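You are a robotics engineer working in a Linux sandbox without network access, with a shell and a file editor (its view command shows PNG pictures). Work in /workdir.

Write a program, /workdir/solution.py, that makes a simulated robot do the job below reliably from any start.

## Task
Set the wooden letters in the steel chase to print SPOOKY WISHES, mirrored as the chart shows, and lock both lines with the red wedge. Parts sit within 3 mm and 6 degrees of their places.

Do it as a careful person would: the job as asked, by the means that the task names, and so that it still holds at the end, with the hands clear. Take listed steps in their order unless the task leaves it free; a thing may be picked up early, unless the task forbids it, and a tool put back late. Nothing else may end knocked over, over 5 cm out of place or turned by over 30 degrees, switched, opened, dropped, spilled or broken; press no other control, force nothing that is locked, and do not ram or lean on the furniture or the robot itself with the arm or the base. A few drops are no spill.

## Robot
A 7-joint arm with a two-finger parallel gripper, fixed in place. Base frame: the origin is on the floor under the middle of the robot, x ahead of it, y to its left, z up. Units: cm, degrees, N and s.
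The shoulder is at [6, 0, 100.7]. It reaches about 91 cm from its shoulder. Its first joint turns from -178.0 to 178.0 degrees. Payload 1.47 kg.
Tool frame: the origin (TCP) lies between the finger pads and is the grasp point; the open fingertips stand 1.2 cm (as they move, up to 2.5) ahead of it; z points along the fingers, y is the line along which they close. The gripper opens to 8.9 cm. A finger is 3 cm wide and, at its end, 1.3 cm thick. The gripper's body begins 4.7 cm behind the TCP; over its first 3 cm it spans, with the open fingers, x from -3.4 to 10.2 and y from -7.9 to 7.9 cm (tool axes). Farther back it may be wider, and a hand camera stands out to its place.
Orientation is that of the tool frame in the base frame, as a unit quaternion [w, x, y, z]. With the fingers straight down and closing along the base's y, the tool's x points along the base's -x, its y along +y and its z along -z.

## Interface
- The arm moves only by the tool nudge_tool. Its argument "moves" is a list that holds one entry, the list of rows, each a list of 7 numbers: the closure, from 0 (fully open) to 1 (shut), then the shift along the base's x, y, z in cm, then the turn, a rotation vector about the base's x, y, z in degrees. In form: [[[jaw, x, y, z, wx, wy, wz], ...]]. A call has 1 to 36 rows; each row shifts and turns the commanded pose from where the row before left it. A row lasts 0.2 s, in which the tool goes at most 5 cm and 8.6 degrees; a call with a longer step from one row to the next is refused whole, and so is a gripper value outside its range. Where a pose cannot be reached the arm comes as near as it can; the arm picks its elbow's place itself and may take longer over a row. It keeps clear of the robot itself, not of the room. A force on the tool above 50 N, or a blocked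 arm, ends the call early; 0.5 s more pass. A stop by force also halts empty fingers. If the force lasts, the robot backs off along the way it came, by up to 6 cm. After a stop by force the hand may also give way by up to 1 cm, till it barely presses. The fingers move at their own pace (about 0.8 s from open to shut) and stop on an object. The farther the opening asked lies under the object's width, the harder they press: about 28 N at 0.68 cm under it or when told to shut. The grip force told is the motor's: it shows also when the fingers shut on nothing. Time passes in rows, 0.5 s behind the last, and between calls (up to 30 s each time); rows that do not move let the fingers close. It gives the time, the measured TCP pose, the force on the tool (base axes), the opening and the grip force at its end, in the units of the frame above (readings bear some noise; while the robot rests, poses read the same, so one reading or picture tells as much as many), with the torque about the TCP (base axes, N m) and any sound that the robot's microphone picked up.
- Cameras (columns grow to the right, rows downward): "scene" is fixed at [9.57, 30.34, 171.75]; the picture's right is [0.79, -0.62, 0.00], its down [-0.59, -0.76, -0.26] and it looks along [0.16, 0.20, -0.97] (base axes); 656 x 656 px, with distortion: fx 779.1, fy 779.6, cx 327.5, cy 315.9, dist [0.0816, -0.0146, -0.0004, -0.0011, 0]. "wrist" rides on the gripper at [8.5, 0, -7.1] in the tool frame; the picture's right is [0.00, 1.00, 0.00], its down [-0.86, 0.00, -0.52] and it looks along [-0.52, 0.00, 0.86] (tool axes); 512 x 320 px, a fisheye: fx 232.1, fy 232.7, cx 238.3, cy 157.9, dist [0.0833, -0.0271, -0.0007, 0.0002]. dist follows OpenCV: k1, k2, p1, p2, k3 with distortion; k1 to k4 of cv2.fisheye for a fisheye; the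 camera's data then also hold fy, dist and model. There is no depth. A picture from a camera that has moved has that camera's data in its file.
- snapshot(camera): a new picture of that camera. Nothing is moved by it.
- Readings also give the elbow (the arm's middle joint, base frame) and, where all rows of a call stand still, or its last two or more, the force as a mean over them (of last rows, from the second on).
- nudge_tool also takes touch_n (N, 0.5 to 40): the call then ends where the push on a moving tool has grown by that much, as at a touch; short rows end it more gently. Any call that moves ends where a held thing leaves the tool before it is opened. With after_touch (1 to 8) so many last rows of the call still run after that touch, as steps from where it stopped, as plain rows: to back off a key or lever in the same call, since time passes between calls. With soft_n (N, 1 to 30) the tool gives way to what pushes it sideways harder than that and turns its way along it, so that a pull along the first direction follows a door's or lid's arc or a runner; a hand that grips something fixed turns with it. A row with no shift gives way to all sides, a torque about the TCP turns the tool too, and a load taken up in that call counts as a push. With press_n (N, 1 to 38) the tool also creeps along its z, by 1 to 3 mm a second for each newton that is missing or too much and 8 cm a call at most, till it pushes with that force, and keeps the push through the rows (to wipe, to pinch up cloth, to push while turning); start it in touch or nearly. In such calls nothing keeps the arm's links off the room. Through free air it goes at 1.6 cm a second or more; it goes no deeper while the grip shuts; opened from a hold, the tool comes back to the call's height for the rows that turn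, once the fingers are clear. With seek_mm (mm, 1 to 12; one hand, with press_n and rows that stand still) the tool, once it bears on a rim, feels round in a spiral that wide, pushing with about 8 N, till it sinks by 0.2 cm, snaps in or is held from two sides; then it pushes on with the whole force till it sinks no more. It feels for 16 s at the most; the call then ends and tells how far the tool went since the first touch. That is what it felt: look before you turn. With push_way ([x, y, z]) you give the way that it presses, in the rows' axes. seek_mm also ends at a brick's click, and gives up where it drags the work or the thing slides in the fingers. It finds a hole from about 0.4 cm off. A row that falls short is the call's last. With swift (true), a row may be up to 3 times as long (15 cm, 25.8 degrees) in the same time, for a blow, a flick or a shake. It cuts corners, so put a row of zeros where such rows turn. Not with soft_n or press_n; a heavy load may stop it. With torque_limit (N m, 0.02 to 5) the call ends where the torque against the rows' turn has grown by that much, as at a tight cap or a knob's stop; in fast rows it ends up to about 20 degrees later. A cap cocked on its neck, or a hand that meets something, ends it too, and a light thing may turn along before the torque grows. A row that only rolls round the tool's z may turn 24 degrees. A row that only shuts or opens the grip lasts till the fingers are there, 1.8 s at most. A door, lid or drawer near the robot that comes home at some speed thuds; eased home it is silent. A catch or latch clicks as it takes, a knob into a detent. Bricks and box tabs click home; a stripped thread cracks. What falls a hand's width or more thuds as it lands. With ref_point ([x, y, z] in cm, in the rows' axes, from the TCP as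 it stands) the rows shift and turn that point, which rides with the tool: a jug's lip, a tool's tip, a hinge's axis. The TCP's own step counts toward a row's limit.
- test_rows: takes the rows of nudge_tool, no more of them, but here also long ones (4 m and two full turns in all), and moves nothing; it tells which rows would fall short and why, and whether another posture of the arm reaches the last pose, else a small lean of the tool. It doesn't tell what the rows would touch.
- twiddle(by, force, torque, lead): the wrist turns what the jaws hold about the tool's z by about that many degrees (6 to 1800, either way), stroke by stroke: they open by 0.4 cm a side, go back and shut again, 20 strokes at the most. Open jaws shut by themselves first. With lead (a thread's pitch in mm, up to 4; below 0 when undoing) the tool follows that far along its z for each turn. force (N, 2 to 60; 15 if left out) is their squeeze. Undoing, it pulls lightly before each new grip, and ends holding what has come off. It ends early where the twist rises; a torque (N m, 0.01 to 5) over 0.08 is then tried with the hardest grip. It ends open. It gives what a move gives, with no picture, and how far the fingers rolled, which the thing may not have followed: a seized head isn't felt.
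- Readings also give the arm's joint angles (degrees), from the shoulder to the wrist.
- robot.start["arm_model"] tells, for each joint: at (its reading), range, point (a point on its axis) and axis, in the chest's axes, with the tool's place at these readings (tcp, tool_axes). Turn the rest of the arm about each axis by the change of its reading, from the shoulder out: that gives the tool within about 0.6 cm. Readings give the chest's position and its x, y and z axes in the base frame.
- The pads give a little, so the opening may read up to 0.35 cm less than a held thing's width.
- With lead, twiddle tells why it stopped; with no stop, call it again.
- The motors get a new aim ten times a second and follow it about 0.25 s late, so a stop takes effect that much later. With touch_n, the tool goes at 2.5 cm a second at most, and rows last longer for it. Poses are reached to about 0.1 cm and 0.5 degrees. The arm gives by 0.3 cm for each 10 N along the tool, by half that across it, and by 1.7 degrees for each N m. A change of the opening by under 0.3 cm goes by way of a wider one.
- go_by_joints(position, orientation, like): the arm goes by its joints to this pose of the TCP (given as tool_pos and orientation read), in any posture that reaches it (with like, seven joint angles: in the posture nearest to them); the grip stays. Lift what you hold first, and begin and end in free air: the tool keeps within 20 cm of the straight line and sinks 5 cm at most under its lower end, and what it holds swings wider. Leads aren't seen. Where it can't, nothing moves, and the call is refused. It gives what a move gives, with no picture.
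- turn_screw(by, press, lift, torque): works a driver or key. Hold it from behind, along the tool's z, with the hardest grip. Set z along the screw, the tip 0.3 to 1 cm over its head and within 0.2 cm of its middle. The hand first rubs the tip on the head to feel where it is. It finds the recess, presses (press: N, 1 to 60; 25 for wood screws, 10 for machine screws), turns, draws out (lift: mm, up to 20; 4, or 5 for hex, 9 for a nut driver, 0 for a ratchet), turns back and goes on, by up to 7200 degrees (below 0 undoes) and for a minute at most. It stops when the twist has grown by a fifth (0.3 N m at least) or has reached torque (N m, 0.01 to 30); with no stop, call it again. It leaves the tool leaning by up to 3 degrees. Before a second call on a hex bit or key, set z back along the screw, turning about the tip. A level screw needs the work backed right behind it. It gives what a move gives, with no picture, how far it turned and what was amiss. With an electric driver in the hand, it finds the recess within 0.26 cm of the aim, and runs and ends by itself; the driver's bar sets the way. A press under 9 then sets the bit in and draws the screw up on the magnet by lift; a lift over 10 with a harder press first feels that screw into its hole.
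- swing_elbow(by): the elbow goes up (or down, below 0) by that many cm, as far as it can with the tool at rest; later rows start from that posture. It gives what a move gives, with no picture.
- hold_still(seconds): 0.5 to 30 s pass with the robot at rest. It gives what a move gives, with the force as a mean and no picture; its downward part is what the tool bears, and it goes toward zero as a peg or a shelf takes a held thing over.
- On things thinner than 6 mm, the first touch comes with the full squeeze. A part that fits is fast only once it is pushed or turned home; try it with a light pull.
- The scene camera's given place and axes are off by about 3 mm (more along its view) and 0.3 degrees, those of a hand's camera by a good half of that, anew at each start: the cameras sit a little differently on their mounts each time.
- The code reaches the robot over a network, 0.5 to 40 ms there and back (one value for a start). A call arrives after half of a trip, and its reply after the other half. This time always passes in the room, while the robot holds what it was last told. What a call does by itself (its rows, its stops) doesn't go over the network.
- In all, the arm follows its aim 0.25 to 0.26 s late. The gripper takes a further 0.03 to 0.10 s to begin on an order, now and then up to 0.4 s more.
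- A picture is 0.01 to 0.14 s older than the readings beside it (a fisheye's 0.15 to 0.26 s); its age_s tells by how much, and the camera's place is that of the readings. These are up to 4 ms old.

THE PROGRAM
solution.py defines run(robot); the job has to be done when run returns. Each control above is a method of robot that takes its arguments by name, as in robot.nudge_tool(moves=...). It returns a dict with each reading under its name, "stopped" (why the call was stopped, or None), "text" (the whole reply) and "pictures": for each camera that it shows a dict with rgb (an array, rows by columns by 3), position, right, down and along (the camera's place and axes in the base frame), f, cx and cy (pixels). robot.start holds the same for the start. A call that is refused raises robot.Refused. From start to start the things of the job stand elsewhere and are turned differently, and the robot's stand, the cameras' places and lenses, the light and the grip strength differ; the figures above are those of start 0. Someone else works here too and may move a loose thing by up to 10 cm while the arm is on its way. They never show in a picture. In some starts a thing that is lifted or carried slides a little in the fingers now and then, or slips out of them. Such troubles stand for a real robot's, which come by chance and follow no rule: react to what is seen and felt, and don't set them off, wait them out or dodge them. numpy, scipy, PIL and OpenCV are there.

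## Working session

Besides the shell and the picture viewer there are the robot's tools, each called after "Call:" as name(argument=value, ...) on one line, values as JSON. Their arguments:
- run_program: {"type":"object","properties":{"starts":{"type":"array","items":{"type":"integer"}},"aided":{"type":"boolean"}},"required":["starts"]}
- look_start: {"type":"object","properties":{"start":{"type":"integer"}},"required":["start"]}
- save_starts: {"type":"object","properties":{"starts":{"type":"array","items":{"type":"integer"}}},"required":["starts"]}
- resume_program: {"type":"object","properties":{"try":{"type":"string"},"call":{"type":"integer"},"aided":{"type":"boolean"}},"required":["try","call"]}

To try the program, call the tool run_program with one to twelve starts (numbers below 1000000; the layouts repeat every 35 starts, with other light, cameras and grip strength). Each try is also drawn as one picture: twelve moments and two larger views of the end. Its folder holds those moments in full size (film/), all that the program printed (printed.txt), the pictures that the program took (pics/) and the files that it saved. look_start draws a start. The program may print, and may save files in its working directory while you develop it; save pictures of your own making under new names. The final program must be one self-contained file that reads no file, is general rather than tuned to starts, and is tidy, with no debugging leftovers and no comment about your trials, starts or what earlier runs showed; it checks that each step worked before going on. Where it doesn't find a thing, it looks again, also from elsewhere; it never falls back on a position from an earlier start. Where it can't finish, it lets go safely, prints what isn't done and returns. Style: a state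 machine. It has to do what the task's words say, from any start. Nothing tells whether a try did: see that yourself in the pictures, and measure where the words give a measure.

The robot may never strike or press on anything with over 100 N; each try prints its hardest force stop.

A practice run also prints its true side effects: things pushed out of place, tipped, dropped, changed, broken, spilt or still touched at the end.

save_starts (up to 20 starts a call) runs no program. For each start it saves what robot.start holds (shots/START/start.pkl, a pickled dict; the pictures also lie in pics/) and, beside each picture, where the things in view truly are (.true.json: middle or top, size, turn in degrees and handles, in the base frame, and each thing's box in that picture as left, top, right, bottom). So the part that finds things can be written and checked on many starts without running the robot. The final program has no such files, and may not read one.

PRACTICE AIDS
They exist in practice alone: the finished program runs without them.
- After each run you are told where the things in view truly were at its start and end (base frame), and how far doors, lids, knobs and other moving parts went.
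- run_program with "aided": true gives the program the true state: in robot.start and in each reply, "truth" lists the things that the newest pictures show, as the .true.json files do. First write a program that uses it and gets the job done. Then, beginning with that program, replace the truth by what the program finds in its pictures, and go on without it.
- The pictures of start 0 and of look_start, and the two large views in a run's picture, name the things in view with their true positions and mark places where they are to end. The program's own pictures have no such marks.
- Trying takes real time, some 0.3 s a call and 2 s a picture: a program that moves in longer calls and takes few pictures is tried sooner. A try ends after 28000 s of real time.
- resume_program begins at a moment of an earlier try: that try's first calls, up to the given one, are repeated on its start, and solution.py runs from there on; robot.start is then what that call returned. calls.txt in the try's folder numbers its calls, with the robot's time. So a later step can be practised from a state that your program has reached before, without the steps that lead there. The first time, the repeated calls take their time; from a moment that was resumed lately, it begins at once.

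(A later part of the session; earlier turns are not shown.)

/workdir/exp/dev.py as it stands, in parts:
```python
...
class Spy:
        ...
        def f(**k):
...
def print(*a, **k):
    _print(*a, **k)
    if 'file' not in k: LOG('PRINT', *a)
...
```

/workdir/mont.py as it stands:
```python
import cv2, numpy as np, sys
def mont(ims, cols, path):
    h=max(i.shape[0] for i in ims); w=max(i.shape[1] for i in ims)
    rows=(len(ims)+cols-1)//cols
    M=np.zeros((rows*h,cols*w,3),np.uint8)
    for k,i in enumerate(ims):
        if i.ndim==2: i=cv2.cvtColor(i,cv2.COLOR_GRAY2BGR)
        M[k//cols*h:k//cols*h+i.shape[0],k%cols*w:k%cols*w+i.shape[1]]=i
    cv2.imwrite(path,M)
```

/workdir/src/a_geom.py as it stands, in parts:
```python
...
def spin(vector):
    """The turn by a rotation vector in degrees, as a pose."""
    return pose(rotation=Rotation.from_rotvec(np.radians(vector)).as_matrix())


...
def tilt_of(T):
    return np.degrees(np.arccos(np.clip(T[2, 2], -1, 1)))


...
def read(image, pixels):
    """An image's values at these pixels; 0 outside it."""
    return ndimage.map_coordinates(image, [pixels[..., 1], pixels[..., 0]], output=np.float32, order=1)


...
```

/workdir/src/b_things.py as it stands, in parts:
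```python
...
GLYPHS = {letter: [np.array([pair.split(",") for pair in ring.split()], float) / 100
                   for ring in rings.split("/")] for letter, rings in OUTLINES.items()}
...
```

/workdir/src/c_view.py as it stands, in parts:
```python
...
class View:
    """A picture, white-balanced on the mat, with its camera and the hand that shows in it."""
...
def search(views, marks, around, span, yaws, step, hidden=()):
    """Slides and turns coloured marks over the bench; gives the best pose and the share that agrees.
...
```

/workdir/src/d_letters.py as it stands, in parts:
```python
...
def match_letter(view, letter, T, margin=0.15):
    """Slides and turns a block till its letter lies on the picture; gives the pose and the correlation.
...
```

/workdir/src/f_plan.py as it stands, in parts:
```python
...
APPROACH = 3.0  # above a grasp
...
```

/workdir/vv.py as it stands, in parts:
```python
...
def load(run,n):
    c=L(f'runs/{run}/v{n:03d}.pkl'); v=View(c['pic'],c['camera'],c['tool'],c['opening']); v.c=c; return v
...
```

Call:
run_program(starts=[370,365,359,312,349,347], aided=true)

```text
start 370: the program ran to its end; ended at 999 s after 556 calls; force stops 0; side effects: none; picture: runs/039_start370/film.png
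truly, at the start (base frame, cm): letter s block middle [53.3, 38.4, 76.2], turned 118.0 degrees; letter p block middle [32.9, 36.4, 76.2], turned -86.0 degrees; letter o block middle [42.1, 52.0, 76.2], turned 138.0 degrees; letter o block middle [27.3, 63.4, 76.2], turned 155.0 degrees; letter k block middle [42.0, 36.5, 76.2], turned 38.0 degrees; letter y block middle [35.9, 58.3, 76.2], turned -173.0 degrees; letter w block middle [37.4, 47.1, 76.2], turned -31.0 degrees; letter i block middle [49.0, 47.3, 76.2], turned 1.0 degrees; letter s block middle [38.7, 40.9, 76.2], turned 16.0 degrees; letter h block middle [43.5, 44.2, 76.2], turned -27.0 degrees; letter e block middle [27.8, 49.7, 76.2], turned -90.0 degrees; letter s block middle [20.6, 49.0, 76.2], turned 106.0 degrees; locking wedge middle [41.3, 23.0, 75.8], turned 81.0 degrees
truly, at the end (base frame, cm): letter s block middle [11.0, 61.0, 76.7], turned -45.0 degrees; letter p block middle [20.4, 58.3, 76.7], turned -45.0 degrees; letter o block middle [17.5, 61.2, 76.7], turned 135.0 degrees; letter o block middle [19.0, 59.7, 76.7], turned 135.0 degrees; letter k block middle [15.9, 62.7, 76.7], turned -45.0 degrees; letter y block middle [14.4, 64.3, 76.7], turned -45.0 degrees; letter w block middle [18.0, 54.1, 76.7], turned -45.0 degrees; letter i block middle [16.4, 55.7, 76.7], turned 135.0 degrees; letter s block middle [21.7, 56.9, 76.7], turned -45.0 degrees; letter h block middle [13.9, 58.2, 76.7], turned 135.0 degrees; letter e block middle [12.4, 59.7, 76.7], turned -45.0 degrees; letter s block middle [15.3, 56.7, 76.7], turned -45.0 degrees; locking wedge middle [11.3, 63.9, 77.5], turned -45.0 degrees; type chart middle [15.0, 76.0, 83.1], turned -25.0 degrees; pen pot middle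 [48.4, 60.5, 79.9], turned 135.0 degrees; mounted word stamp middle [38.7, 85.9, 76.1], turned 177.0 degrees
truly, parts that move: desk lamp switch slides from 0 (shut) to 2 (open) mm: -0 at the start, -0 to -0 on the way, -0 at the end
insert: S has slipped
bring: stopped in row 9: the held thing left the tool
SPOOKY WISHES is set and locked.
time 999 calls 556 views 83

start 365: the program ran to its end; ended at 1016 s after 544 calls; force stops 0; side effects: none; picture: runs/039_start365/film.png
truly, at the start (base frame, cm): letter s block middle [47.8, 38.7, 76.2], turned 92.0 degrees; letter p block middle [31.0, 43.2, 76.2], turned -128.0 degrees; letter o block middle [38.7, 47.9, 76.2], turned 168.0 degrees; letter o block middle [31.2, 29.9, 76.2], turned 174.0 degrees; letter k block middle [27.4, 34.8, 76.2], turned 60.0 degrees; letter y block middle [23.8, 54.1, 76.2], turned 162.0 degrees; letter w block middle [25.2, 45.4, 76.2], turned 19.0 degrees; letter i block middle [31.0, 55.5, 76.2], turned 161.0 degrees; letter s block middle [18.5, 46.6, 76.2], turned 88.0 degrees; letter h block middle [28.2, 58.9, 76.2], turned -55.0 degrees; letter e block middle [21.6, 38.4, 76.2], turned 43.0 degrees; letter s block middle [39.1, 33.4, 76.2], turned 21.0 degrees; locking wedge middle [36.3, 39.6, 77.0], turned 94.0 degrees
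truly, at the end (base frame, cm): letter s block middle [7.5, 57.5, 76.7], turned -45.0 degrees; letter p block middle [16.9, 54.7, 76.7], turned -45.0 degrees; letter o block middle [15.4, 56.1, 76.7], turned 135.0 degrees; letter o block middle [13.9, 57.6, 76.7], turned -45.0 degrees; letter k block middle [12.4, 59.2, 76.7], turned -45.0 degrees; letter y block middle [10.9, 60.8, 76.7], turned -45.0 degrees; letter w block middle [14.4, 50.6, 76.7], turned -45.0 degrees; letter i block middle [12.9, 52.1, 76.7], turned 135.0 degrees; letter s block middle [11.8, 53.2, 76.7], turned -45.0 degrees; letter h block middle [10.3, 54.7, 76.7], turned -45.0 degrees; letter e block middle [8.8, 56.2, 76.7], turned -45.0 degrees; letter s block middle [18.2, 53.4, 76.7], turned -45.0 degrees; locking wedge middle [7.9, 60.5, 77.5], turned 135.0 degrees; type chart middle [14.1, 68.3, 83.1], turned -45.0 degrees; pen pot middle [44.9, 56.9, 79.9], turned 135.0 degrees; mounted word stamp middle [35.2, 82.3, 76.1], turned 177.0 degrees
truly, parts that move: desk lamp switch slides from 0 (shut) to 2 (open) mm: -0 at the start, -0 to -0 on the way, -0 at the end
bring: stopped in row 20: the held thing left the tool
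SPOOKY WISHES is set and locked.
time 1016 calls 544 views 74

start 359: the program ran to its end; ended at 802 s after 451 calls; force stops 0; side effects: none; picture: runs/039_start359/film.png
truly, at the start (base frame, cm): letter s block middle [43.3, 48.1, 76.2], turned 73.0 degrees; letter p block middle [36.7, 25.8, 76.2], turned 120.0 degrees; letter o block middle [42.4, 18.8, 76.2], turned -123.0 degrees; letter o block middle [24.5, 39.1, 76.2], turned 65.0 degrees; letter k block middle [41.3, 31.5, 76.2], turned 133.0 degrees; letter y block middle [50.1, 37.4, 76.2], turned 14.0 degrees; letter w block middle [36.9, 41.0, 76.2], turned -171.0 degrees; letter i block middle [27.4, 49.5, 76.2], turned -160.0 degrees; letter s block middle [25.5, 45.7, 76.2], turned -134.0 degrees; letter h block middle [33.1, 35.1, 76.2], turned -59.0 degrees; letter e block middle [37.9, 53.0, 76.2], turned 41.0 degrees; letter s block middle [14.7, 43.4, 76.2], turned -32.0 degrees; locking wedge middle [44.9, 25.8, 77.4], turned -45.0 degrees; pen pot middle [48.4, 53.4, 79.9], turned 135.0 degrees
truly, at the end (base frame, cm): letter s block middle [21.7, 49.9, 76.7], turned -45.0 degrees; letter p block middle [20.4, 51.2, 76.7], turned -45.0 degrees; letter o block middle [17.5, 54.1, 76.7], turned 135.0 degrees; letter o block middle [19.0, 52.6, 76.7], turned 135.0 degrees; letter k block middle [16.0, 55.7, 76.7], turned -45.0 degrees; letter y block middle [14.5, 57.2, 76.7], turned -45.0 degrees; letter w block middle [18.0, 47.0, 76.7], turned -45.0 degrees; letter i block middle [16.4, 48.5, 76.7], turned -45.0 degrees; letter s block middle [11.0, 53.9, 76.7], turned -45.0 degrees; letter h block middle [13.8, 51.1, 76.7], turned -45.0 degrees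; letter e block middle [12.3, 52.6, 76.7], turned -45.0 degrees; letter s block middle [15.3, 49.7, 76.7], turned -45.0 degrees; locking wedge middle [11.5, 56.8, 77.5], turned 135.0 degrees; type chart middle [21.7, 67.6, 83.1], turned -58.0 degrees; pen pot middle [48.4, 53.4, 79.9], turned 135.0 degrees; mounted word stamp middle [38.7, 78.8, 76.1], turned 177.0 degrees
truly, parts that move: desk lamp switch slides from 0 (shut) to 2 (open) mm: -0 at the start, -0 to -0 on the way, -0 at the end
grasp: the fingers did not close on O
SPOOKY WISHES is set and locked.
time 802 calls 451 views 69

start 312: the program ran to its end; ended at 929 s after 494 calls; force stops 0; side effects: none; picture: runs/039_start312/film.png
truly, at the start (base frame, cm): letter s block middle [80.4, 9.3, 76.2], turned -175.0 degrees; letter p block middle [61.4, 15.1, 76.2], turned -107.0 degrees; letter o block middle [64.2, 8.1, 76.2], turned -156.0 degrees; letter o block middle [75.1, -15.2, 76.2], turned -131.0 degrees; letter k block middle [61.0, -6.5, 76.2], turned 85.0 degrees; letter y block middle [77.8, -4.0, 76.2], turned 34.0 degrees; letter w block middle [72.6, -8.1, 76.2], turned 19.0 degrees; letter i block middle [69.8, -17.4, 76.2], turned -134.0 degrees; letter s block middle [63.5, 2.9, 76.2], turned 83.0 degrees; letter h block middle [70.2, -1.0, 76.2], turned 93.0 degrees; letter e block middle [59.3, 7.9, 76.2], turned 160.0 degrees; letter s block middle [72.7, 8.5, 76.2], turned 125.0 degrees; locking wedge middle [65.0, -13.5, 77.4], turned -90.0 degrees
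truly, at the end (base frame, cm): letter s block middle [60.9, 30.4, 76.7], turned -90.0 degrees; letter p block middle [65.6, 21.8, 76.7], turned -90.0 degrees; letter o block middle [65.6, 23.8, 76.7], turned 90.0 degrees; letter o block middle [65.7, 25.9, 76.7], turned -90.0 degrees; letter k block middle [65.7, 28.1, 76.7], turned -90.0 degrees; letter y block middle [65.7, 30.3, 76.7], turned -90.0 degrees; letter w block middle [61.0, 20.6, 76.7], turned -90.0 degrees; letter i block middle [60.9, 22.8, 76.7], turned -90.0 degrees; letter s block middle [65.7, 19.9, 76.7], turned -90.0 degrees; letter h block middle [61.0, 26.4, 76.7], turned 90.0 degrees; letter e block middle [60.9, 28.5, 76.7], turned -90.0 degrees; letter s block middle [60.9, 24.3, 76.7], turned -90.0 degrees; locking wedge middle [63.2, 32.2, 77.5], turned 90.0 degrees; type chart middle [77.7, 26.4, 83.1], turned -116.0 degrees; pen pot middle [87.3, 3.1, 79.9], turned 96.0 degrees; mounted word stamp middle [98.1, 28.4, 76.1], turned 132.0 degrees
truly, parts that move: desk lamp switch slides from 0 (shut) to 2 (open) mm: -0 at the start, -0 to -0 on the way, -0 at the end
bring: stopped in row 7: the held thing left the tool
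bring: stopped in row 32: the held thing left the tool
SPOOKY WISHES is set and locked.
time 929 calls 494 views 73

start 349: the program ran to its end; ended at 1007 s after 545 calls; force stops 0; side effects: type spooky on the floor; picture: runs/039_start349/film.png
truly, at the start (base frame, cm): letter s block middle [44.0, 52.6, 76.2], turned 75.0 degrees; letter p block middle [50.0, 48.6, 76.2], turned -111.0 degrees; letter o block middle [38.0, 55.9, 76.2], turned -105.0 degrees; letter o block middle [37.9, 44.1, 76.2], turned 147.0 degrees; letter k block middle [48.8, 25.8, 76.2], turned 144.0 degrees; letter y block middle [42.3, 61.9, 76.2], turned -161.0 degrees; letter w block middle [29.7, 48.6, 76.2], turned 138.0 degrees; letter i block middle [57.9, 36.6, 76.2], turned 35.0 degrees; letter s block middle [44.9, 32.9, 76.2], turned -107.0 degrees; letter h block middle [58.9, 44.3, 76.2], turned 26.0 degrees; letter e block middle [44.2, 38.7, 76.2], turned -50.0 degrees; letter s block middle [42.6, 46.1, 76.2], turned 78.0 degrees; locking wedge middle [50.6, 41.5, 77.0], turned 52.0 degrees; type chart middle [22.4, 75.1, 83.1], turned -38.0 degrees
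truly, at the end (base frame, cm): letter s block middle [22.4, 56.8, 76.7], turned -45.0 degrees; letter p block middle [27.5, 58.3, 76.7], turned -45.0 degrees; letter o block middle [26.1, 59.7, 76.7], turned -45.0 degrees; letter o block middle [24.5, 61.2, 76.7], turned 135.0 degrees; letter y block middle [42.3, 61.9, 76.2], turned -161.0 degrees; letter w block middle [25.0, 54.1, 76.7], turned -45.0 degrees; letter i block middle [23.5, 55.6, 76.7], turned 135.0 degrees; letter s block middle [28.8, 56.9, 76.7], turned -45.0 degrees; letter h block middle [20.9, 58.2, 76.7], turned -45.0 degrees; letter e block middle [19.4, 59.7, 76.7], turned -45.0 degrees; letter s block middle [18.1, 61.0, 76.7], turned -45.0 degrees; locking wedge middle [50.6, 41.5, 77.0], turned 52.0 degrees; pen pot middle [55.5, 60.5, 79.9], turned 135.0 degrees; type chart middle [22.4, 75.1, 83.1], turned -38.0 degrees; desk lamp switch middle [66.2, 57.9, 77.2], slid to -0.0 (shut 0.0, open 0.2); eraser middle [60.1, 68.6, 75.6], turned 155.0 degrees
truly, parts that move: desk lamp switch slides from 0 (shut) to 2 (open) mm: -0 at the start, -0 to -0 on the way, -0 at the end; swing lid turns from 0 (shut) to 80 (open) degrees: 0 at the start, 0 to 0 on the way, 0 at the end
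bring: stopped in row 11: the held thing left the tool
check: not seen in place: K
no way was found to fetch K
Not finished. Set so far: SPOO / WISHES; the wedge is not in.
time 1007 calls 545 views 122

start 347: the program ran to its end; ended at 782 s after 402 calls; force stops 0; side effects: none; picture: runs/039_start347/film.png
truly, at the start (base frame, cm): letter s block middle [80.4, 9.3, 76.2], turned -175.0 degrees; letter p block middle [61.4, 15.0, 76.2], turned -107.0 degrees; letter o block middle [64.2, 8.1, 76.2], turned -156.0 degrees; letter o block middle [75.1, -15.3, 76.2], turned -131.0 degrees; letter k block middle [61.0, -6.5, 76.2], turned 85.0 degrees; letter y block middle [77.8, -4.0, 76.2], turned 34.0 degrees; letter w block middle [72.6, -8.1, 76.2], turned 19.0 degrees; letter i block middle [69.8, -17.5, 76.2], turned -134.0 degrees; letter s block middle [63.5, 2.9, 76.2], turned 83.0 degrees; letter h block middle [70.2, -1.0, 76.2], turned 93.0 degrees; letter e block middle [59.3, 7.9, 76.2], turned 160.0 degrees; letter s block middle [72.7, 8.5, 76.2], turned 125.0 degrees; locking wedge middle [65.0, -13.5, 77.4], turned -90.0 degrees
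truly, at the end (base frame, cm): letter s block middle [60.9, 30.3, 76.7], turned -90.0 degrees; letter p block middle [65.7, 21.8, 76.7], turned -90.0 degrees; letter o block middle [65.7, 23.8, 76.7], turned 90.0 degrees; letter o block middle [65.7, 25.9, 76.7], turned -90.0 degrees; letter k block middle [65.7, 28.1, 76.7], turned -90.0 degrees; letter y block middle [65.7, 30.2, 76.7], turned -90.0 degrees; letter w block middle [60.9, 20.5, 76.7], turned -90.0 degrees; letter i block middle [60.9, 22.7, 76.7], turned -90.0 degrees; letter s block middle [65.6, 19.9, 76.7], turned -90.0 degrees; letter h block middle [61.0, 26.4, 76.7], turned 90.0 degrees; letter e block middle [60.9, 28.5, 76.7], turned -90.0 degrees; letter s block middle [61.0, 24.3, 76.7], turned -90.0 degrees; locking wedge middle [63.3, 32.1, 77.5], turned 90.0 degrees; type chart middle [77.7, 26.4, 83.1], turned -116.0 degrees; pen pot middle [87.0, 3.5, 79.9], turned 90.0 degrees; mounted word stamp middle [98.1, 28.4, 76.1], turned 132.0 degrees
truly, parts that move: desk lamp switch slides from 0 (shut) to 2 (open) mm: -0 at the start, -0 to -0 on the way, -0 at the end
approach: P is not where it was seen
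SPOOKY WISHES is set and locked.
time 782 calls 402 views 60
```

```bash
cd /workdir && ./lg.sh 039_start349 | cut -c1-900; grep -v " test " runs/039_start349/log.txt | awk '/not seen in place/ && !f {f=NR} {a[NR]=$0} END{for(i=f-48;i<f+3;i++)print a[i]}' | cut -c1-165
```

```text
039_start349: [wedge] sea[wedge 0.84 err 0.0 t0/0] stu #44 S [0.91S f0.008]x0 i(-0.16) P|10 O|10 O|10 #125 K [0.96K]x0 #130 K [0.90K]x0 {#143 264s n31  [30.28 -3.    7.81]  row 11: SLIP; the c} <<#143 bring: row 11: SLIP>> rec sea[K] sea[K] W|0 I|10 stu #268 S [0.94S f0.002]|0 i(-0.01) #288 H [0.88K] #293 K [0.89K]|10 i che <<#329 check: not seen in place: K>> rec sea[K] sea[K] #405 H [0.92H]|10>mat set H|0 E|0 stu #468 S [0.95S f0.001]|0 i(-0.05) sea[K] sea[K] <<#544 no way was found to fetch K>> <<#545 Not finished. Set so far: SPOO / WISHES; the wedge is not in.>> <<#545 time 1007 calls 545 views 122>>
  slack -0.01
CHOOSE S
  plan H [36.34 14.75 -0.  ] yaw 71.0 tilt 0 | G [ 0.16 -0.    4.  ] yaw -0.0 tilt 20.0 op 4.2 | goal [-0.77 -2.35  0.5 ] yaw 0.0 tilt 0 True cpu 0.6
APPROACH H
    #290 533s n1  [ 0.83 -2.35  7.26] yaw -179.7 tilt 180 F [-0.  0.  0.] op 4.21 J [105  64  75  85]  
    #292 537s n17  [36.29 14.53  6.94] yaw -109.3 tilt 160 F [ 0. -0. -0.] op 4.21 J [117  66  48 -18]  
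    #293 view 59 
      read_block 0.88 K [36.3  14.71 -0.  ] yaw 71.7 tilt 0 flip 0.032
CHOOSE 
  plan K [36.3  14.71 -0.  ] yaw 71.7 tilt 0 | G [-0.99  0.    4.25] yaw -180.0 tilt 10.0 op 4.2 | goal [-2.48  2.35  0.5 ] yaw 0.0 tilt 0 True cpu 0.8
APPROACH K
    #295 540s n1  [36.28 14.54  6.93] yaw -109.3 tilt 160 F [ 0. -0.  1.] op 4.21 J [117  66  48 -18]  
    #297 542s n7  [35.96 13.86  7.1 ] yaw -108.4 tilt 170 F [-1.  1.  1.] op 4.21 J [117  60  62 -14]  
    #298 view 60 
      read_block 0.89 K [36.34 14.81 -0.  ] yaw 71.1 tilt 0 flip 0.020
  plan K [36.34 14.81 -0.  ] yaw 71.1 tilt 0 | G [-0.99  0.    4.25] yaw -180.0 tilt 10.0 op 4.2 | goal [-2.48  2.35  0.5 ] yaw 0.0 tilt 0 True cpu 1.9
GRASP K
    #301 546s n6  [36.07 13.92  7.15] yaw -108.8 tilt 170 F [1. 0. 0.] op 4.21 J [117  60  63 -13]  
    #302 548s n9 5 [36.1  13.84  4.14] yaw -108.8 tilt 170 F [0. 0. 0.] op 4.21 J [118  62  60 -14]  
    #303 550s n1  [36.08 13.83  4.15] yaw -108.8 tilt 170 F [-1. -0. -0.] op 2.81 J [118  62  60 -14]  
    #304 551s n5  [35.88 13.91  7.25] yaw -108.8 tilt 170 F [-1.  0.  0.] op 2.81 J [116  60  63 -13]  
BRING K
    #306 556s n18  [-3.6   2.25  8.36] yaw 180.0 tilt 170 F [-0.  0.  1.] op 2.81 J [106  57  87 100]  
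INSERT K
    #307 view 61 
      refit [ 0.02 -0.13] -0.08 [22.78 59.53] -45.28
    #308 557s n2  [-3.6   2.43  8.34] yaw 179.8 tilt 170 F [-1. -0.  1.] op 2.81 J [106  57  87 101]  
    #309 561s n19 8 [-3.65  2.5   4.82] yaw 179.9 tilt 170 F [-0. -0. -1.] op 2.81 J [107  59  84 101]  
SLIDE K
    #310 564s n9 4 [-3.08  2.41  4.88] yaw 179.9 tilt 170 F [-1.  0.  0.] op 2.81 J [107  59  83  99] stopped in row 9: the force on the tool changed by as much as w
RELEASE K
    #311 565s n1  [-3.    2.49  4.95] yaw 179.9 tilt 170 F [ 0. -0.  1.] op 3.4 J [107  59  84 100]  
    #312 566s n7  [-3.04  2.51  7.8 ] yaw 179.9 tilt 170 F [-0. -0. -0.] op 3.4 J [106  58  86 100]  
CHECK K
    #313 view 62 
      refit [-0.09  0.1 ] 0.12 [22.79 59.67] -45.16
    #316 570s n12  [-6.7  -0.32 12.88] yaw -150.1 tilt 158 F [-1.  0.  0.] op 3.4 J [101  48  82  78]  
    #317 view 63 
      refit [0.03 0.05] 0.06 [22.85 59.68] -45.10
    #320 574s n7  [-4.26  1.15 13.85] yaw -150.0 tilt 172 F [1. 0. 0.] op 3.4 J [105  54  83  69]  
    #321 view 64 
      refit [-0.01 -0.05] 0.01 [22.81 59.65] -45.09
    #324 584s n34  [-6.01 -0.14 13.24] yaw 29.8 tilt 155 F [ 0.  0. -0.] op 3.4 J [118  27  76 -95]  
    #325 view 65 
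      refit [ 0.02 -0.16] -0.12 [22.71 59.53] -45.22
    #328 590s n13  [-2.16 -2.3  13.13] yaw 90.0 tilt 155 F [ 0. -0.  1.] op 3.4 J [ 124   25   29 -159]  
    #329 view 66 
      refit [-0.03  0.11] 0.17 [22.77 59.62] -45.05
PRINT check: not seen in place: K
RECOVER K
CHOOSE 
```

View /workdir/runs/039_start349/film.png

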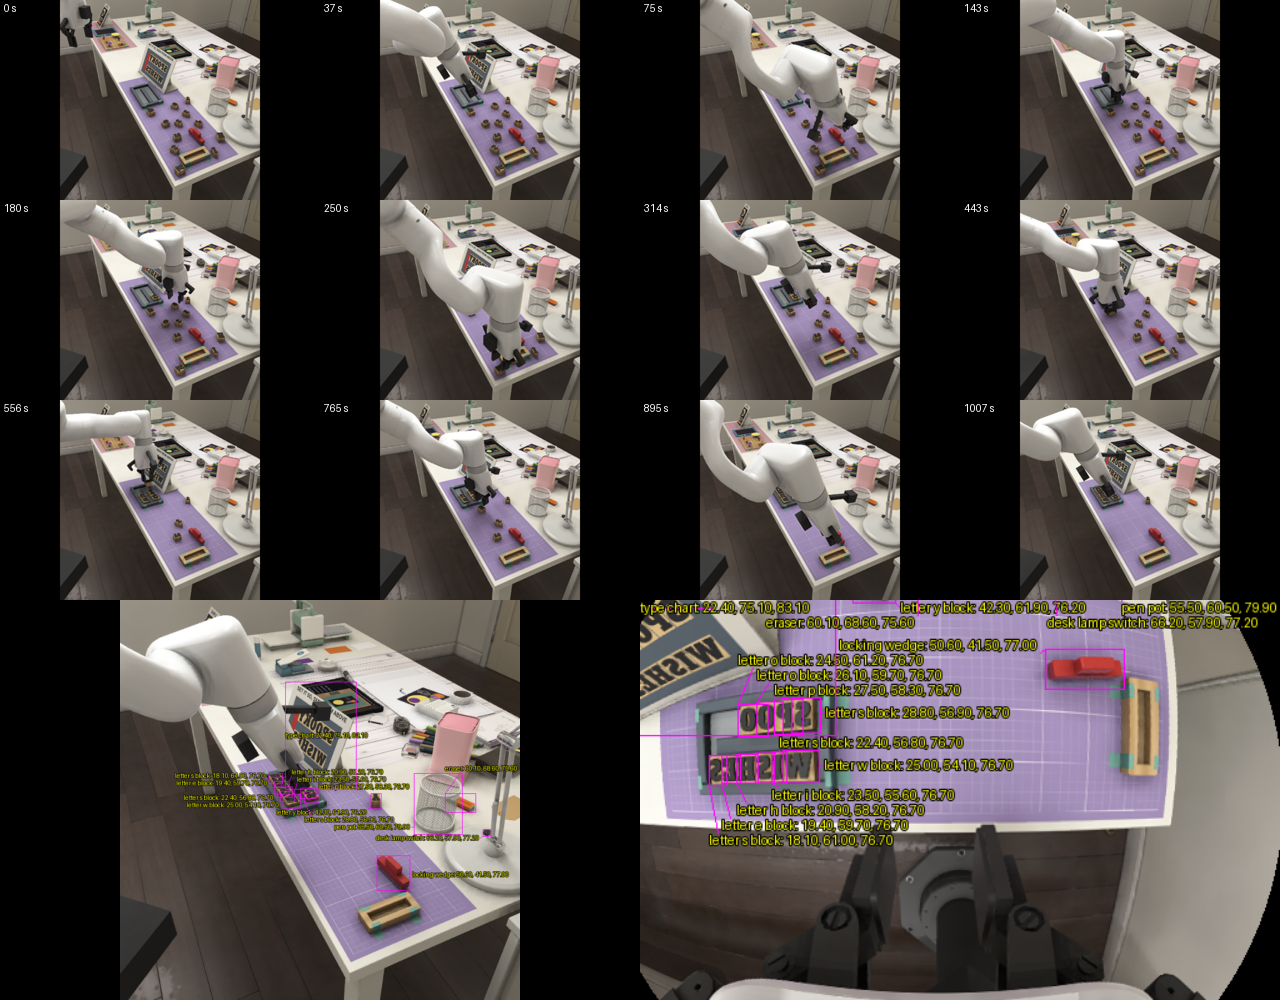

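```bash
cd /workdir && grep -v " test " runs/039_start349/log.txt | awk '/left the tool/ && !f {f=NR} {a[NR]=$0} END{for(i=f-17;i<f+2;i++)print a[i]}' | cut -c1-165; cat src/d_letters.py; python vp.py 039_start349 2 59 60 20 21
```

```text
    #127 236s n1  [-0.15  2.4   7.41] yaw 0.2 tilt 170 F [-0. -0.  0.] op 4.25 J [147  38  57 -86]  
    #129 240s n16  [43.02 -5.39  7.04] yaw 8.2 tilt 160 F [-0. -0.  0.] op 4.25 J [ 121   10   32 -111]  
    #130 view 24 
      read_block 0.96 K [42.23 -5.3  -0.  ] yaw -169.5 tilt 0 flip 0.079
  plan K [42.23 -5.3  -0.  ] yaw -169.5 tilt 0 | G [ 0.   -0.    3.65] yaw 90.0 tilt 0.0 op 3.7 | goal [-3.8   2.35  0.5 ] yaw 0.0 tilt 0 True cpu 3.5
APPROACH K
    #132 244s n1  [43.02 -5.39  7.05] yaw 8.2 tilt 160 F [ 0.  0. -1.] op 3.59 J [ 121   10   32 -111]  
    #134 250s n19  [42.2  -5.37  6.56] yaw -79.3 tilt 180 F [ 1. -1.  0.] op 3.59 J [117  42  52 -53]  
    #135 view 25 
      read_block 0.90 K [42.24 -5.37 -0.  ] yaw -168.4 tilt 0 flip 0.076
  plan K [42.24 -5.37 -0.  ] yaw -168.4 tilt 0 | G [ 0.   -0.    3.65] yaw 90.0 tilt 0.0 op 3.7 | goal [-3.8   2.35  0.5 ] yaw 0.0 tilt 0 True cpu 3.3
GRASP K
    #138 254s n6  [42.28 -5.47  6.76] yaw -78.3 tilt 180 F [-0.  0.  2.] op 3.6 J [117  42  51 -54]  
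    #139 257s n9 5 [42.23 -5.19  3.63] yaw -78.3 tilt 180 F [-0. -0. -1.] op 3.6 J [121  46  49 -56]  
    #140 258s n1  [42.24 -5.2   3.62] yaw -78.6 tilt 180 F [-0.  1. -0.] op 2.3 J [121  46  49 -56]  
    #141 259s n5  [42.32 -5.35  6.61] yaw -78.3 tilt 180 F [-1.  1. -0.] op 2.3 J [117  42  52 -54]  
BRING K
    #143 264s n31  [30.28 -3.    7.81] yaw -26.2 tilt 180 F [-2.  0.  0.] op 1.4 J [126  32  49 -85] stopped in row 11: the held thing left the tool; the commanded p
PRINT bring: stopped in row 11: the held thing left the tool
# ---------------------------------------------------------------- reading the letters

def on_face(letter, points, margin):
    return (abs(points[..., 0]) < WIDTHS[letter] / 2 + margin) & (abs(points[..., 1]) < BODY / 2 + margin)


@functools.cache
def stencils(size, step):
    """Every letter at every 15 degrees: names, where its face lies, and its normalised brightness."""
    names, masks, faces = list(itertools.product(GLYPHS, range(0, 360, 15))), [], []
    cells = patch(*[(-size * step / 2 + 0.01, size * step / 2 - 0.01)] * 2, 0, step)
    for letter, yaw in names:
        own = carry(spin(-Z * yaw), cells)
        masks.append(on_face(letter, own, 0.2))
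        face = -read(cv2.GaussianBlur(glyph_image(letter), (0, 0), 3), (own - CANVAS[0, 0]) / 0.04)
        faces.append(unit((face - face[masks[-1]].mean()) * masks[-1]))
    return names, np.float32(masks), np.float32(faces)


def match_letter(view, letter, T, margin=0.15):
    """Slides and turns a block till its letter lies on the picture; gives the pose and the correlation.

    So much of a margin round the block's face is compared too.
    """
    eye = carry(inv(T), view.eye) - Z * TYPE_HIGH
    slant = eye[:2] / eye[2] / 0.04

    def sweep(image, depths):
        return np.max([cv2.warpAffine(image, np.c_[np.eye(2), depth * slant], image.shape) for depth in depths], 0)

    ink = sweep(glyph_image(letter), np.linspace(0, TYPE_HIGH - SHOULDER, 3))
    body = sweep(np.float32(on_face(letter, CANVAS, 0)), np.linspace(TYPE_HIGH - SHOULDER, 1.2, 5))
    blur = 1.1 * view.pixel_size(carry(T, Z * TYPE_HIGH)) / 0.04
    ink, outside = (cv2.GaussianBlur(image, (0, 0), blur) for image in (ink, 1 - np.maximum(ink, body)))
    dy, dx = np.gradient(ink, 0.04)
    used = on_face(letter, CANVAS, margin) & (np.indices(ink.shape) % 2 == 0).all(0)
    swing = np.radians(CANVAS[..., 0] * dy - CANVAS[..., 1] * dx)
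    layers = (ink, 1 - ink - outside, outside, ndimage.laplace(ink), dx, dy, swing)
    basis = np.column_stack([layer[used] for layer in layers])
    solver = np.linalg.pinv(basis)
    for _ in range(7):
        weights = solver @ view.sample(view.rgb[..., 0], carry(T, CANVAS[used]))
        x, y, turn = np.clip(weights[4:] / max(weights[1] - weights[0], 10), [-0.2, -0.2, -6], [0.2, 0.2, 6])
        T = T @ level([x, y, 0], turn)
    R, G, B = (view.sample(view.rgb[..., c], carry(T, CANVAS[used])) for c in range(3))
    seen, flat = np.c_[R, R - B, R - G], basis[:, :4]
    weights = np.linalg.lstsq(flat, seen, rcond=None)[0]
    x, y = CANVAS[used, :2].T * (flat @ weights)[:, 0]
    shaded = np.c_[flat, x, y]
    unexplained = seen - shaded @ np.linalg.lstsq(shaded, seen, rcond=None)[0]
    agree = np.sqrt(max(0, 1 - unexplained.var(0).sum() / (seen.var(0).sum() + 1e-6)))
    black, wood = weights[:2] / max(weights[1, 0], 30)
    inked = black[0] < 0.75 and abs(black[1]) < 0.14 and abs(black[2]) < 0.08 and 0.16 < wood[1] < 0.6
    return T, float(agree * inked)


def stands(view, letter, T, others):
    """Whether a picture shows a block's edges where they would be in this pose."""
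    return fit([view], T, SHAPES[letter], (0.1, 0.1, 0, 0, 0, 1), others, letter, reaches=(3, 2))[1] > 0.6


def read_block(view, T):
    """The letter that an upright block near this pose shows best, as score, letter and pose."""
    tries = [(*match_letter(view, letter, T @ spin(Z * turn), 0), letter)
             for letter in GLYPHS for turn in range(0, 360, 90)]
    T, score, letter = max(tries, key=lambda found: found[1])
    return score, letter, T


def find_letters(view, clear, middle, span, size=25, step=0.16):
    """The blocks that stand upright round a point and at its height, each as score, letter and pose."""
    plane = middle + grid((-span, span), (-span, span), TYPE_HIGH, step)
    pixels = view.project(plane)
    bright = read(view.rgb[..., 0], pixels)
    wood = ndimage.uniform_filter(read(view.colours["wood"], pixels), 23)
    dark = ndimage.uniform_filter(bright, 11) < 0.97 * ndimage.uniform_filter(bright, 23)
    whole = ndimage.minimum_filter(read(clear, pixels), 15, mode="constant") > 0.9
    rows, columns = np.nonzero((wood > 0.04) & dark & whole)
    patches = np.lib.stride_tricks.sliding_window_view(np.pad(bright, size // 2), (size, size))
    patches = patches[rows, columns].reshape(-1, size * size) - 128
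    names, masks, faces = stencils(size, step)
    spread = patches ** 2 @ masks.T - (patches @ masks.T) ** 2 / masks.sum(1)
    scores = patches @ faces.T / np.sqrt(spread + 40 * masks.sum(1))
    places, best, blocks = plane[rows, columns] - Z * TYPE_HIGH, scores.max(1, initial=0), []
    while best.max(initial=0) > 0.55:
        near = np.linalg.norm(places - places[best.argmax()], axis=1) < 1.2
        best[near] = 0
        tries = [(*match_letter(view, names[k][0], level(places[near][scores[near, k].argmax()], names[k][1])),
                  names[k][0]) for k in np.argsort(-scores[near].max(0))[:10]]
        T, score, letter = max(tries, key=lambda found: found[1])
        if score > 0.78:
            best[on_face(letter, carry(inv(T), places), 0.4)] = 0
            blocks.append((score, letter, T))
    return blocks
```

View /workdir/m.png

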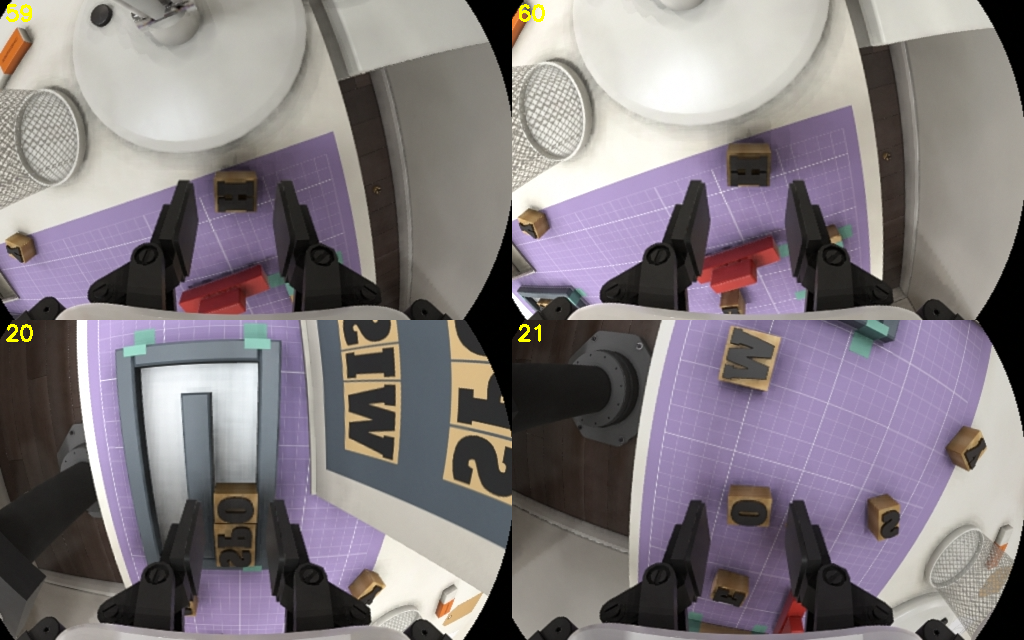

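```bash
cd /workdir && cat > t54.py <<'E'
import re,glob,pickle,numpy as np,os
np.set_printoptions(suppress=True,precision=1)
rows=[]; ren=[]
for r in sorted(glob.glob('runs/0[1-9]*')):
    if not os.path.exists(r+'/log.txt'): continue
    L=open(r+'/log.txt').read().split('\n'); part=None; view=0
    for i,l in enumerate(L):
        m=re.match(r'(GRASP|BRING|APPROACH|INSERT) (\w+)',l)
        if m: part=m.group(2); st=m.group(1)
        m=re.search(r'view (\d+)',l)
        if m: view=int(m.group(1))
        m=re.search(r'read_block (\S+) (\w) \[(.*?)\]',l)
        if m and part!=m.group(2) and float(m.group(1))>.8 and st=='APPROACH':
            try:
                v=pickle.load(open(r+'/v%03d.pkl'%view,'rb')); t=v['truth']; t=t.get('things',t) if isinstance(t,dict) else t
                c=v['chase'][:3,:3]@np.array(m.group(3).split(),float)+v['chase'][:3,3]
                x=min([x for x in t if 'letter' in x['name']],key=lambda x:np.linalg.norm(x['centre'][:2]-c[:2]))
                ren.append('%s:%s>%s(%s)=%s'%(r[5:].replace('start',''),part,m.group(2),m.group(1),x['name'].split()[1].upper()))
            except Exception as e: pass
        if 'left the tool' in l and l.startswith('    #'):
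            m=re.search(r'\[(.*?)\] yaw',l); p=np.array(m.group(1).split(),float)
            try:
                v0=pickle.load(open(r+'/v%03d.pkl'%view,'rb')); C=v0['chase']
                if not v0['truth']: continue
                g=v0['plan'][1]; old=[q[1][:3,3] for q in v0['loose'] if np.abs(q[1]-v0['plan'][0][1]).max()>1e-6]+[q[1][:3,3] for ln in v0['lines'] for q in ln]
                on=[q[0] for q in v0['loose'] if np.abs(q[1]-v0['plan'][0][1]).max()>1e-6]+[q[0] for ln in v0['lines'] for q in ln]
                best=None
                for k in range(view+1,view+12):
                    v=pickle.load(open(r+'/v%03d.pkl'%k,'rb')); t=v['truth']; t=t.get('things',t) if isinstance(t,dict) else t
                    for x in t:
                        if ('wedge' if part=='wedge' else 'letter '+part.lower()) in x['name'] and all(n!=part or np.linalg.norm(x['centre'][:2]-o[:2])>1.2 for n,o in zip(on,old)):
                            best=(np.array(x['centre'])-C[:3,3])@C[:3,:3]
                    if best is not None: break
                rows.append((r[5:],part,st,p,p[2]-g[2,3],best))
            except Exception as e: pass
d=[]
for r,part,st,p,h,b in rows:
    if b is None or b[2]<-5: print('LOST',r,part,st,p,'h%.1f'%h)
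    elif st=='BRING': d.append((h,*(b-p)[:2]))
d=np.array(d); d=d[np.argsort(d[:,0])]
print(len(rows),len(d)); print(' '.join('h%.1f(%.0f,%.0f)'%tuple(x) for x in d)); print(*ren)
E
python t54.py
```

```text
LOST 036_start312 K BRING [20.7  1.9 13. ] h9.4
LOST 038_start370 wedge BRING [43.7 -7.4  9.5] h5.0
LOST 039_start349 K BRING [30.3 -3.   7.8] h4.2
52 35
h2.9(3,2) h3.0(-1,1) h3.1(-7,9) h3.2(-0,-0) h3.2(-0,1) h3.3(-0,0) h3.4(8,2) h3.4(1,1) h3.4(-1,5) h3.7(6,3) h3.8(13,-0) h3.9(13,2) h4.0(16,6) h4.1(12,-0) h4.1(19,2) h4.1(3,4) h4.1(2,-6) h4.1(9,2) h4.2(3,-4) h4.2(-2,-6) h4.2(11,2) h4.2(7,4) h4.3(-0,-0) h4.4(6,2) h4.4(1,2) h4.4(8,-0) h4.4(0,-2) h4.5(13,-1) h4.5(6,0) h4.5(4,-1) h4.5(-4,2) h4.6(0,-0) h5.0(-2,-0) h6.7(3,0) h7.3(-0,1)
013_0:Y>I(0.81)=Y 031_190:E>K(0.88)=E 032_215:E>K(0.82)=E 033_242:E>K(0.89)=E 036_312:K>H(0.88)=K 039_349:H>K(0.88)=H 039_359:K>H(0.89)=K
```

```bash
cd /workdir && cat tv.py | head -20 && cat > t55.py <<'E'
from t3 import *
import re,os
for r,prior,got in (('031_start190','E','K'),('032_start215','E','K'),('033_start242','E','K'),('036_start312','K','H'),('039_start349','H','K'),('039_start359','K','H')):
    LL=open('runs/'+r+'/log.txt').read().split('\n')
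    for l in LL:
        m=re.match(r'(GRASP|BRING|APPROACH|INSERT) (\w+)',l)
        if m: part=m.group(2)
        m=re.search(r'view (\d+)',l)
        if m: n=int(m.group(1))
        m=re.search(r'read_block (\S+) (\w) ',l)
        if m and part==prior and m.group(2)==got:
            v=L('runs/%s/v%03d.pkl'%(r,n)); view=View(v['pic'],v['camera'],v['tool'],v['opening']); T=v['plan'][0][1]
            sc={k:max(match_letter(view,k,T@spin(Z*t),0)[1] for t in range(0,360,90)) for k in GLYPHS}
            print(r,n,prior,'trust %.2f'%v['plan'][0][2],'pitch %.0f'%(180-tilt_of(v['tool'])),*['%s%.3f'%(k,sc[k]) for k in sorted(sc,key=sc.get)[::-1][:4]])
E
python t55.py; ./lg.sh 039_start359 | cut -c1-700;  ./lg.sh 039_start347 | cut -c1-500
```

```text
import pickle,json,time,glob,sys
for f in sorted(glob.glob('src/[a-g]_*.py')): exec(compile(open(f).read(),f,'exec'))
from mont import mont
L=lambda p:pickle.load(open(p,'rb'))
def toolof(c):
    q=c['orientation']; return pose(c['tool_pos'],Rotation.from_quat([*q[1:],q[0]]).as_matrix())
def mkview(f,fix=np.eye(4)):
    c=L(f); T=toolof(c); o=c['opening'] or 8.9
    v=View(c,T@fix@inv(T)@camera_of(c),placed(T,finger_shape(o)+link_shape(o))); v.tool=T; v.c=c; v.opening=o; return v
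def draw(v,items,z=2,crop=None):
    im=cv2.resize(np.clip(255*(v.rgb[:,:,::-1]/255)**.75,0,255).astype(np.uint8),None,fx=z,fy=z,interpolation=cv2.INTER_CUBIC)
    for T,solids,letter,others in items:
        if T is None: continue
        p,n,m=visible_edges(v,T,solids,letter,others)
        for u in v.project(carry(T,p)): cv2.circle(im,(int((u[0]+.5)*z*16-8),int((u[1]+.5)*z*16-8)),14,(0,255,0),-1,cv2.LINE_AA,4)
    if crop: x,y,w,h=crop; im=im[int(y*z):int((y+h)*z),int(x*z):int((x+w)*z)]
    return im
NOM=pose([8.48,0,-7.05],np.column_stack([Y,[-np.cos(np.radians(31.1)),0,-np.sin(np.radians(31.1))],[-np.sin(np.radians(31.1)),0,np.cos(np.radians(31.1))]]))
def mkview(f,fix=np.eye(4)):
    c=L(f); T=toolof(c); o=c['opening'] or 8.9
031_start190 56 E trust 0.89 pitch 0 K0.880 E0.873 O0.855 P0.838
032_start215 75 E trust 0.84 pitch 0 K0.822 E0.809 P0.801 I0.785
033_start242 115 E trust 0.89 pitch 0 K0.888 E0.887 S0.870 Y0.861
036_start312 43 K trust 0.80 pitch 0 H0.882 K0.881 W0.788 P0.757
039_start349 59 H trust 0.86 pitch 20 K0.879 H0.847 E0.798 O0.797
039_start359 27 K trust 0.85 pitch 0 H0.888 K0.881 W0.806 O0.793
039_start359: [wedge] sea[wedge 0.85 err 0.0 t0/0] stu #43 S [0.90S f0.002]|20 i(0.06) P|0 #86 O [0.88O]|0 <<#97 grasp: the fingers did not close on O>> rec sea O|0 O|0 #150 K [0.89H] sea K|0 Y|0 W|0 clo(0.06) I|30 stu #264 S [0.85S f0.027]x0 i(1.99) clo(-0.04) H|0 #327 E [0.95E]|30>mat #333 E [0.93E]|60 #340 E [0.96E]|60>mat set unw E|0 stu S|0 #423 wedge |0 i(-0.11) <<#451 DONE>> <<#451 time 802 calls 451 views 69>>
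039_start347: [wedge] sea[wedge 0.84 err 0.1 t0/0] stu S|30 #65 P [0.00S f0.000][0.00S f0.000] <<#74 approach: P is not where it was seen>> rec #75 P [0.96P]|0 i(0.93) clo(0.13) O|0 O|10 K|0 Y|10 W|0 #217 I [0.86I]x0 i(1.99) clo(-0.02) stu S|10 H|0 E|0 stu #326 S [0.93S f0.015]|60>mat set S|20 #373 wedge |0 i(-0.09) <<#402 DONE>> <<#402 time 782 calls 402 views 60>>
```

```bash
cd /workdir && cat > t56.py <<'E'
import glob,pickle,numpy as np,collections
wrong={};n=0
for r in sorted(glob.glob('runs/03*')):
    for f in sorted(glob.glob(r+'/v*.pkl')):
        try: v=pickle.load(open(f,'rb'))
        except Exception: continue
        t=v['truth']
        if not t: break
        t=t.get('things',t) if isinstance(t,dict) else t
        t=[x for x in t if 'letter' in x['name'] and x['tilt']<5]
        for name,T,trust in v['loose']:
            for x in t:
                if name!='wedge' and np.linalg.norm(x['centre'][:2]-T[:2,3])<0.8:
                    n+=1; true=x['name'].split()[1].upper()
                    if true!=name: wrong.setdefault((r[5:].replace('start',''),true,name,round(trust,2)),[]).append(int(f[-7:-4]))
print(n,len(wrong),len(glob.glob('runs/03*/v001.pkl')))
print('; '.join('%s %s as %s %.2f v%d-%d'%(*k,v[0],v[-1]) for k,v in sorted(wrong.items(),key=lambda k:-k[0][3])[:40]))
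E
python t56.py
```

```text
21106 28 48
034_249 H as K 0.87 v53-63; 033_242 H as K 0.86 v9-10; 034_249 E as S 0.86 v83-89; 034_249 H as K 0.85 v28-34; 036_312 K as H 0.85 v44-51; 038_351 H as K 0.85 v11-16; 039_359 K as H 0.85 v28-30; 031_190 S as I 0.84 v8-9; 033_242 E as S 0.84 v95-95; 031_190 E as S 0.83 v13-16; 034_246 S as I 0.83 v8-10; 034_271 E as S 0.83 v10-10; 038_312 K as H 0.83 v10-10; 038_360 E as S 0.83 v23-31; 031_192 Y as P 0.82 v10-10; 032_225 S as I 0.82 v8-9; 033_242 H as K 0.82 v83-83; 034_249 H as O 0.82 v51-51; 039_349 H as K 0.82 v60-60; 039_365 S as I 0.82 v8-10; 031_175 H as K 0.79 v4-5; 034_258 H as K 0.79 v4-4; 038_360 S as I 0.70 v4-5; 031_180 W as Y 0.65 v5-5; 032_215 S as H 0.00 v75-77; 034_249 P as O 0.00 v30-35; 034_249 W as I 0.00 v74-74; 034_258 S as O 0.00 v28-28
```

```bash
cd /workdir && python - <<'E'
import pickle,glob
last=None
for f in sorted(glob.glob('runs/039_start312/v*.pkl')):
    v=pickle.load(open(f,'rb')); t=v['truth']; t=t.get('things',t) if isinstance(t,dict) else t
    p=[(x['centre'],x['yaw'],x.get('size')) for x in t if 'pen pot' in x['name']]
    if p:
        if p[0][:2]!=(last and last[1][:2]): print(last and last[0],f[-7:-4],p,((p[0][0]-v['chase'][:3,3])@v['chase'][:3,:3]).round(1))
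        last=(f[-7:-4],p[0])
E
./lg.sh 039_start312 | cut -c1-900; grep -v " test " runs/039_start359/log.txt | awk '/did not close/ && !f {f=NR} {a[NR]=$0} END{for(i=f-9;i<f+1;i++)print a[i]}' | cut -c1-150
```

```text
039_start312: [wedge] sea[wedge 0.84 err 0.0 t0/0] stu S|30 P|30 O|10 O|10 #132 K [0.87K]|0 {#146 281s n36  [19.49 -1.7   7.55]  row 7: SLIP; the co} <<#146 bring: row 7: SLIP>> rec sea[K 0.74 err 0.0 t90/90] #167 K x70>mat set K|0 #206 Y [0.96Y]|10 {#219 432s n36  [-5.54 -0.63  8.15]  row 32: SLIP; the c} <<#219 bring: row 32: SLIP>> rec sea[Y 0.73 err 0.2 t54/51] #247 Y |45>mat set Y|0 W|0 #308 I [0.87I]x0 i(1.95) clo(-0.07) stu S|10 H|0 E|0 stu #416 S [0.96S f0.014]|60>mat set S|0 #466 wedge |0 i(-0.05) <<#494 DONE>> <<#494 time 929 calls 494 views 73>>
    #90 183s n20  [15.53 -2.86  6.6 ] yaw -75.7 tilt 180 F [-0. -0.  0.] op 4.19 J [ 1  0 37  6]  
    #91 view 18 
      read_block 0.88 O [15.61 -3.26 -0.  ] yaw -71.8 tilt 0 flip 0.000
  plan O [15.61 -3.26 -0.  ] yaw -71.8 tilt 0 | G [-0.5   0.    3.63] yaw -0.0 tilt 0.0 op 4.2 | goal [1.8  2.35 0.5 ] yaw 0.0 tilt 0 True cpu 4.5
GRASP O
    #94 189s n6  [15.4  -2.68  6.64] yaw -72.0 tilt 180 F [ 2. -0.  0.] op 4.19 J [ 2 -1 37  2]  
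    #95 191s n9 5 [15.39 -2.74  3.61] yaw -72.0 tilt 180 F [0. 0. 0.] op 4.19 J [-2  1 32  1]  
    #96 192s n1  [15.38 -2.72  3.61] yaw -72.0 tilt 180 F [-0.  0.  1.] op 2.02 J [-2  1 32  1]  
    #97 193s n1  [15.4  -2.76  3.61] yaw -72.0 tilt 180 F [0. 0. 0.] op 4.21 J [-2  1 32  1]  
PRINT grasp: the fingers did not close on OTraceback (most recent call last):
  File "<stdin>", line 7, in <module>
TypeError: 'NoneType' object is not subscriptable
```

```bash
cd /workdir && cat > t57.py <<'E'
import pickle,glob,sys,numpy as np
for r in sorted(glob.glob('runs/'+sys.argv[1])):
  last={}
  for f in sorted(glob.glob(r+'/v*.pkl')):
    try: v=pickle.load(open(f,'rb'))
    except Exception: continue
    t=v['truth']
    if not t: break
    t=t.get('things',t) if isinstance(t,dict) else t
    for x in t:
        if 'letter' in x['name'] or 'wedge' in x['name'] or v['chase'] is None: continue
        c=np.array(x['centre']); k=x['name']
        if k in last and (np.linalg.norm(c-last[k][1])>.15 or abs(x.get('yaw',0)-last[k][2])>1.5):
            print(r[5:],k,'v',last[k][0],f[-7:-4],'moved %.1f'%np.linalg.norm(c-last[k][1]),x.get('yaw',0)-last[k][2],((c-v['chase'][:3,3])@v['chase'][:3,:3]).round(1),x.get('size'))
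        last[k]=(f[-7:-4],c,x.get('yaw',0))
E
python t57.py '03[1-9]*' | cut -c1-170
```

```text
031_start177 type chart v 015 016 moved 0.3 1.0 [-1.2 14.3  8.1] [26.0, 8.6, 16.3]
031_start207 pen pot v 049 050 moved 0.4 4.0 [22.8 24.   4.9] [8.0, 8.0, 9.8]
033_start242 pen pot v 120 121 moved 0.4 4.0 [22.7 23.9  4.9] [8.0, 8.0, 9.8]
036_start315 type chart v 095 096 moved 0.3 1.0 [-5.5 12.9  8.1] [26.0, 8.6, 16.3]
038_start365 type chart v 037 039 moved 0.9 4.0 [-7.  10.8  8.1] [26.0, 8.6, 16.3]
039_start312 pen pot v 064 065 moved 0.5 6.0 [23.  23.9  4.9] [8.0, 8.0, 9.8]
```

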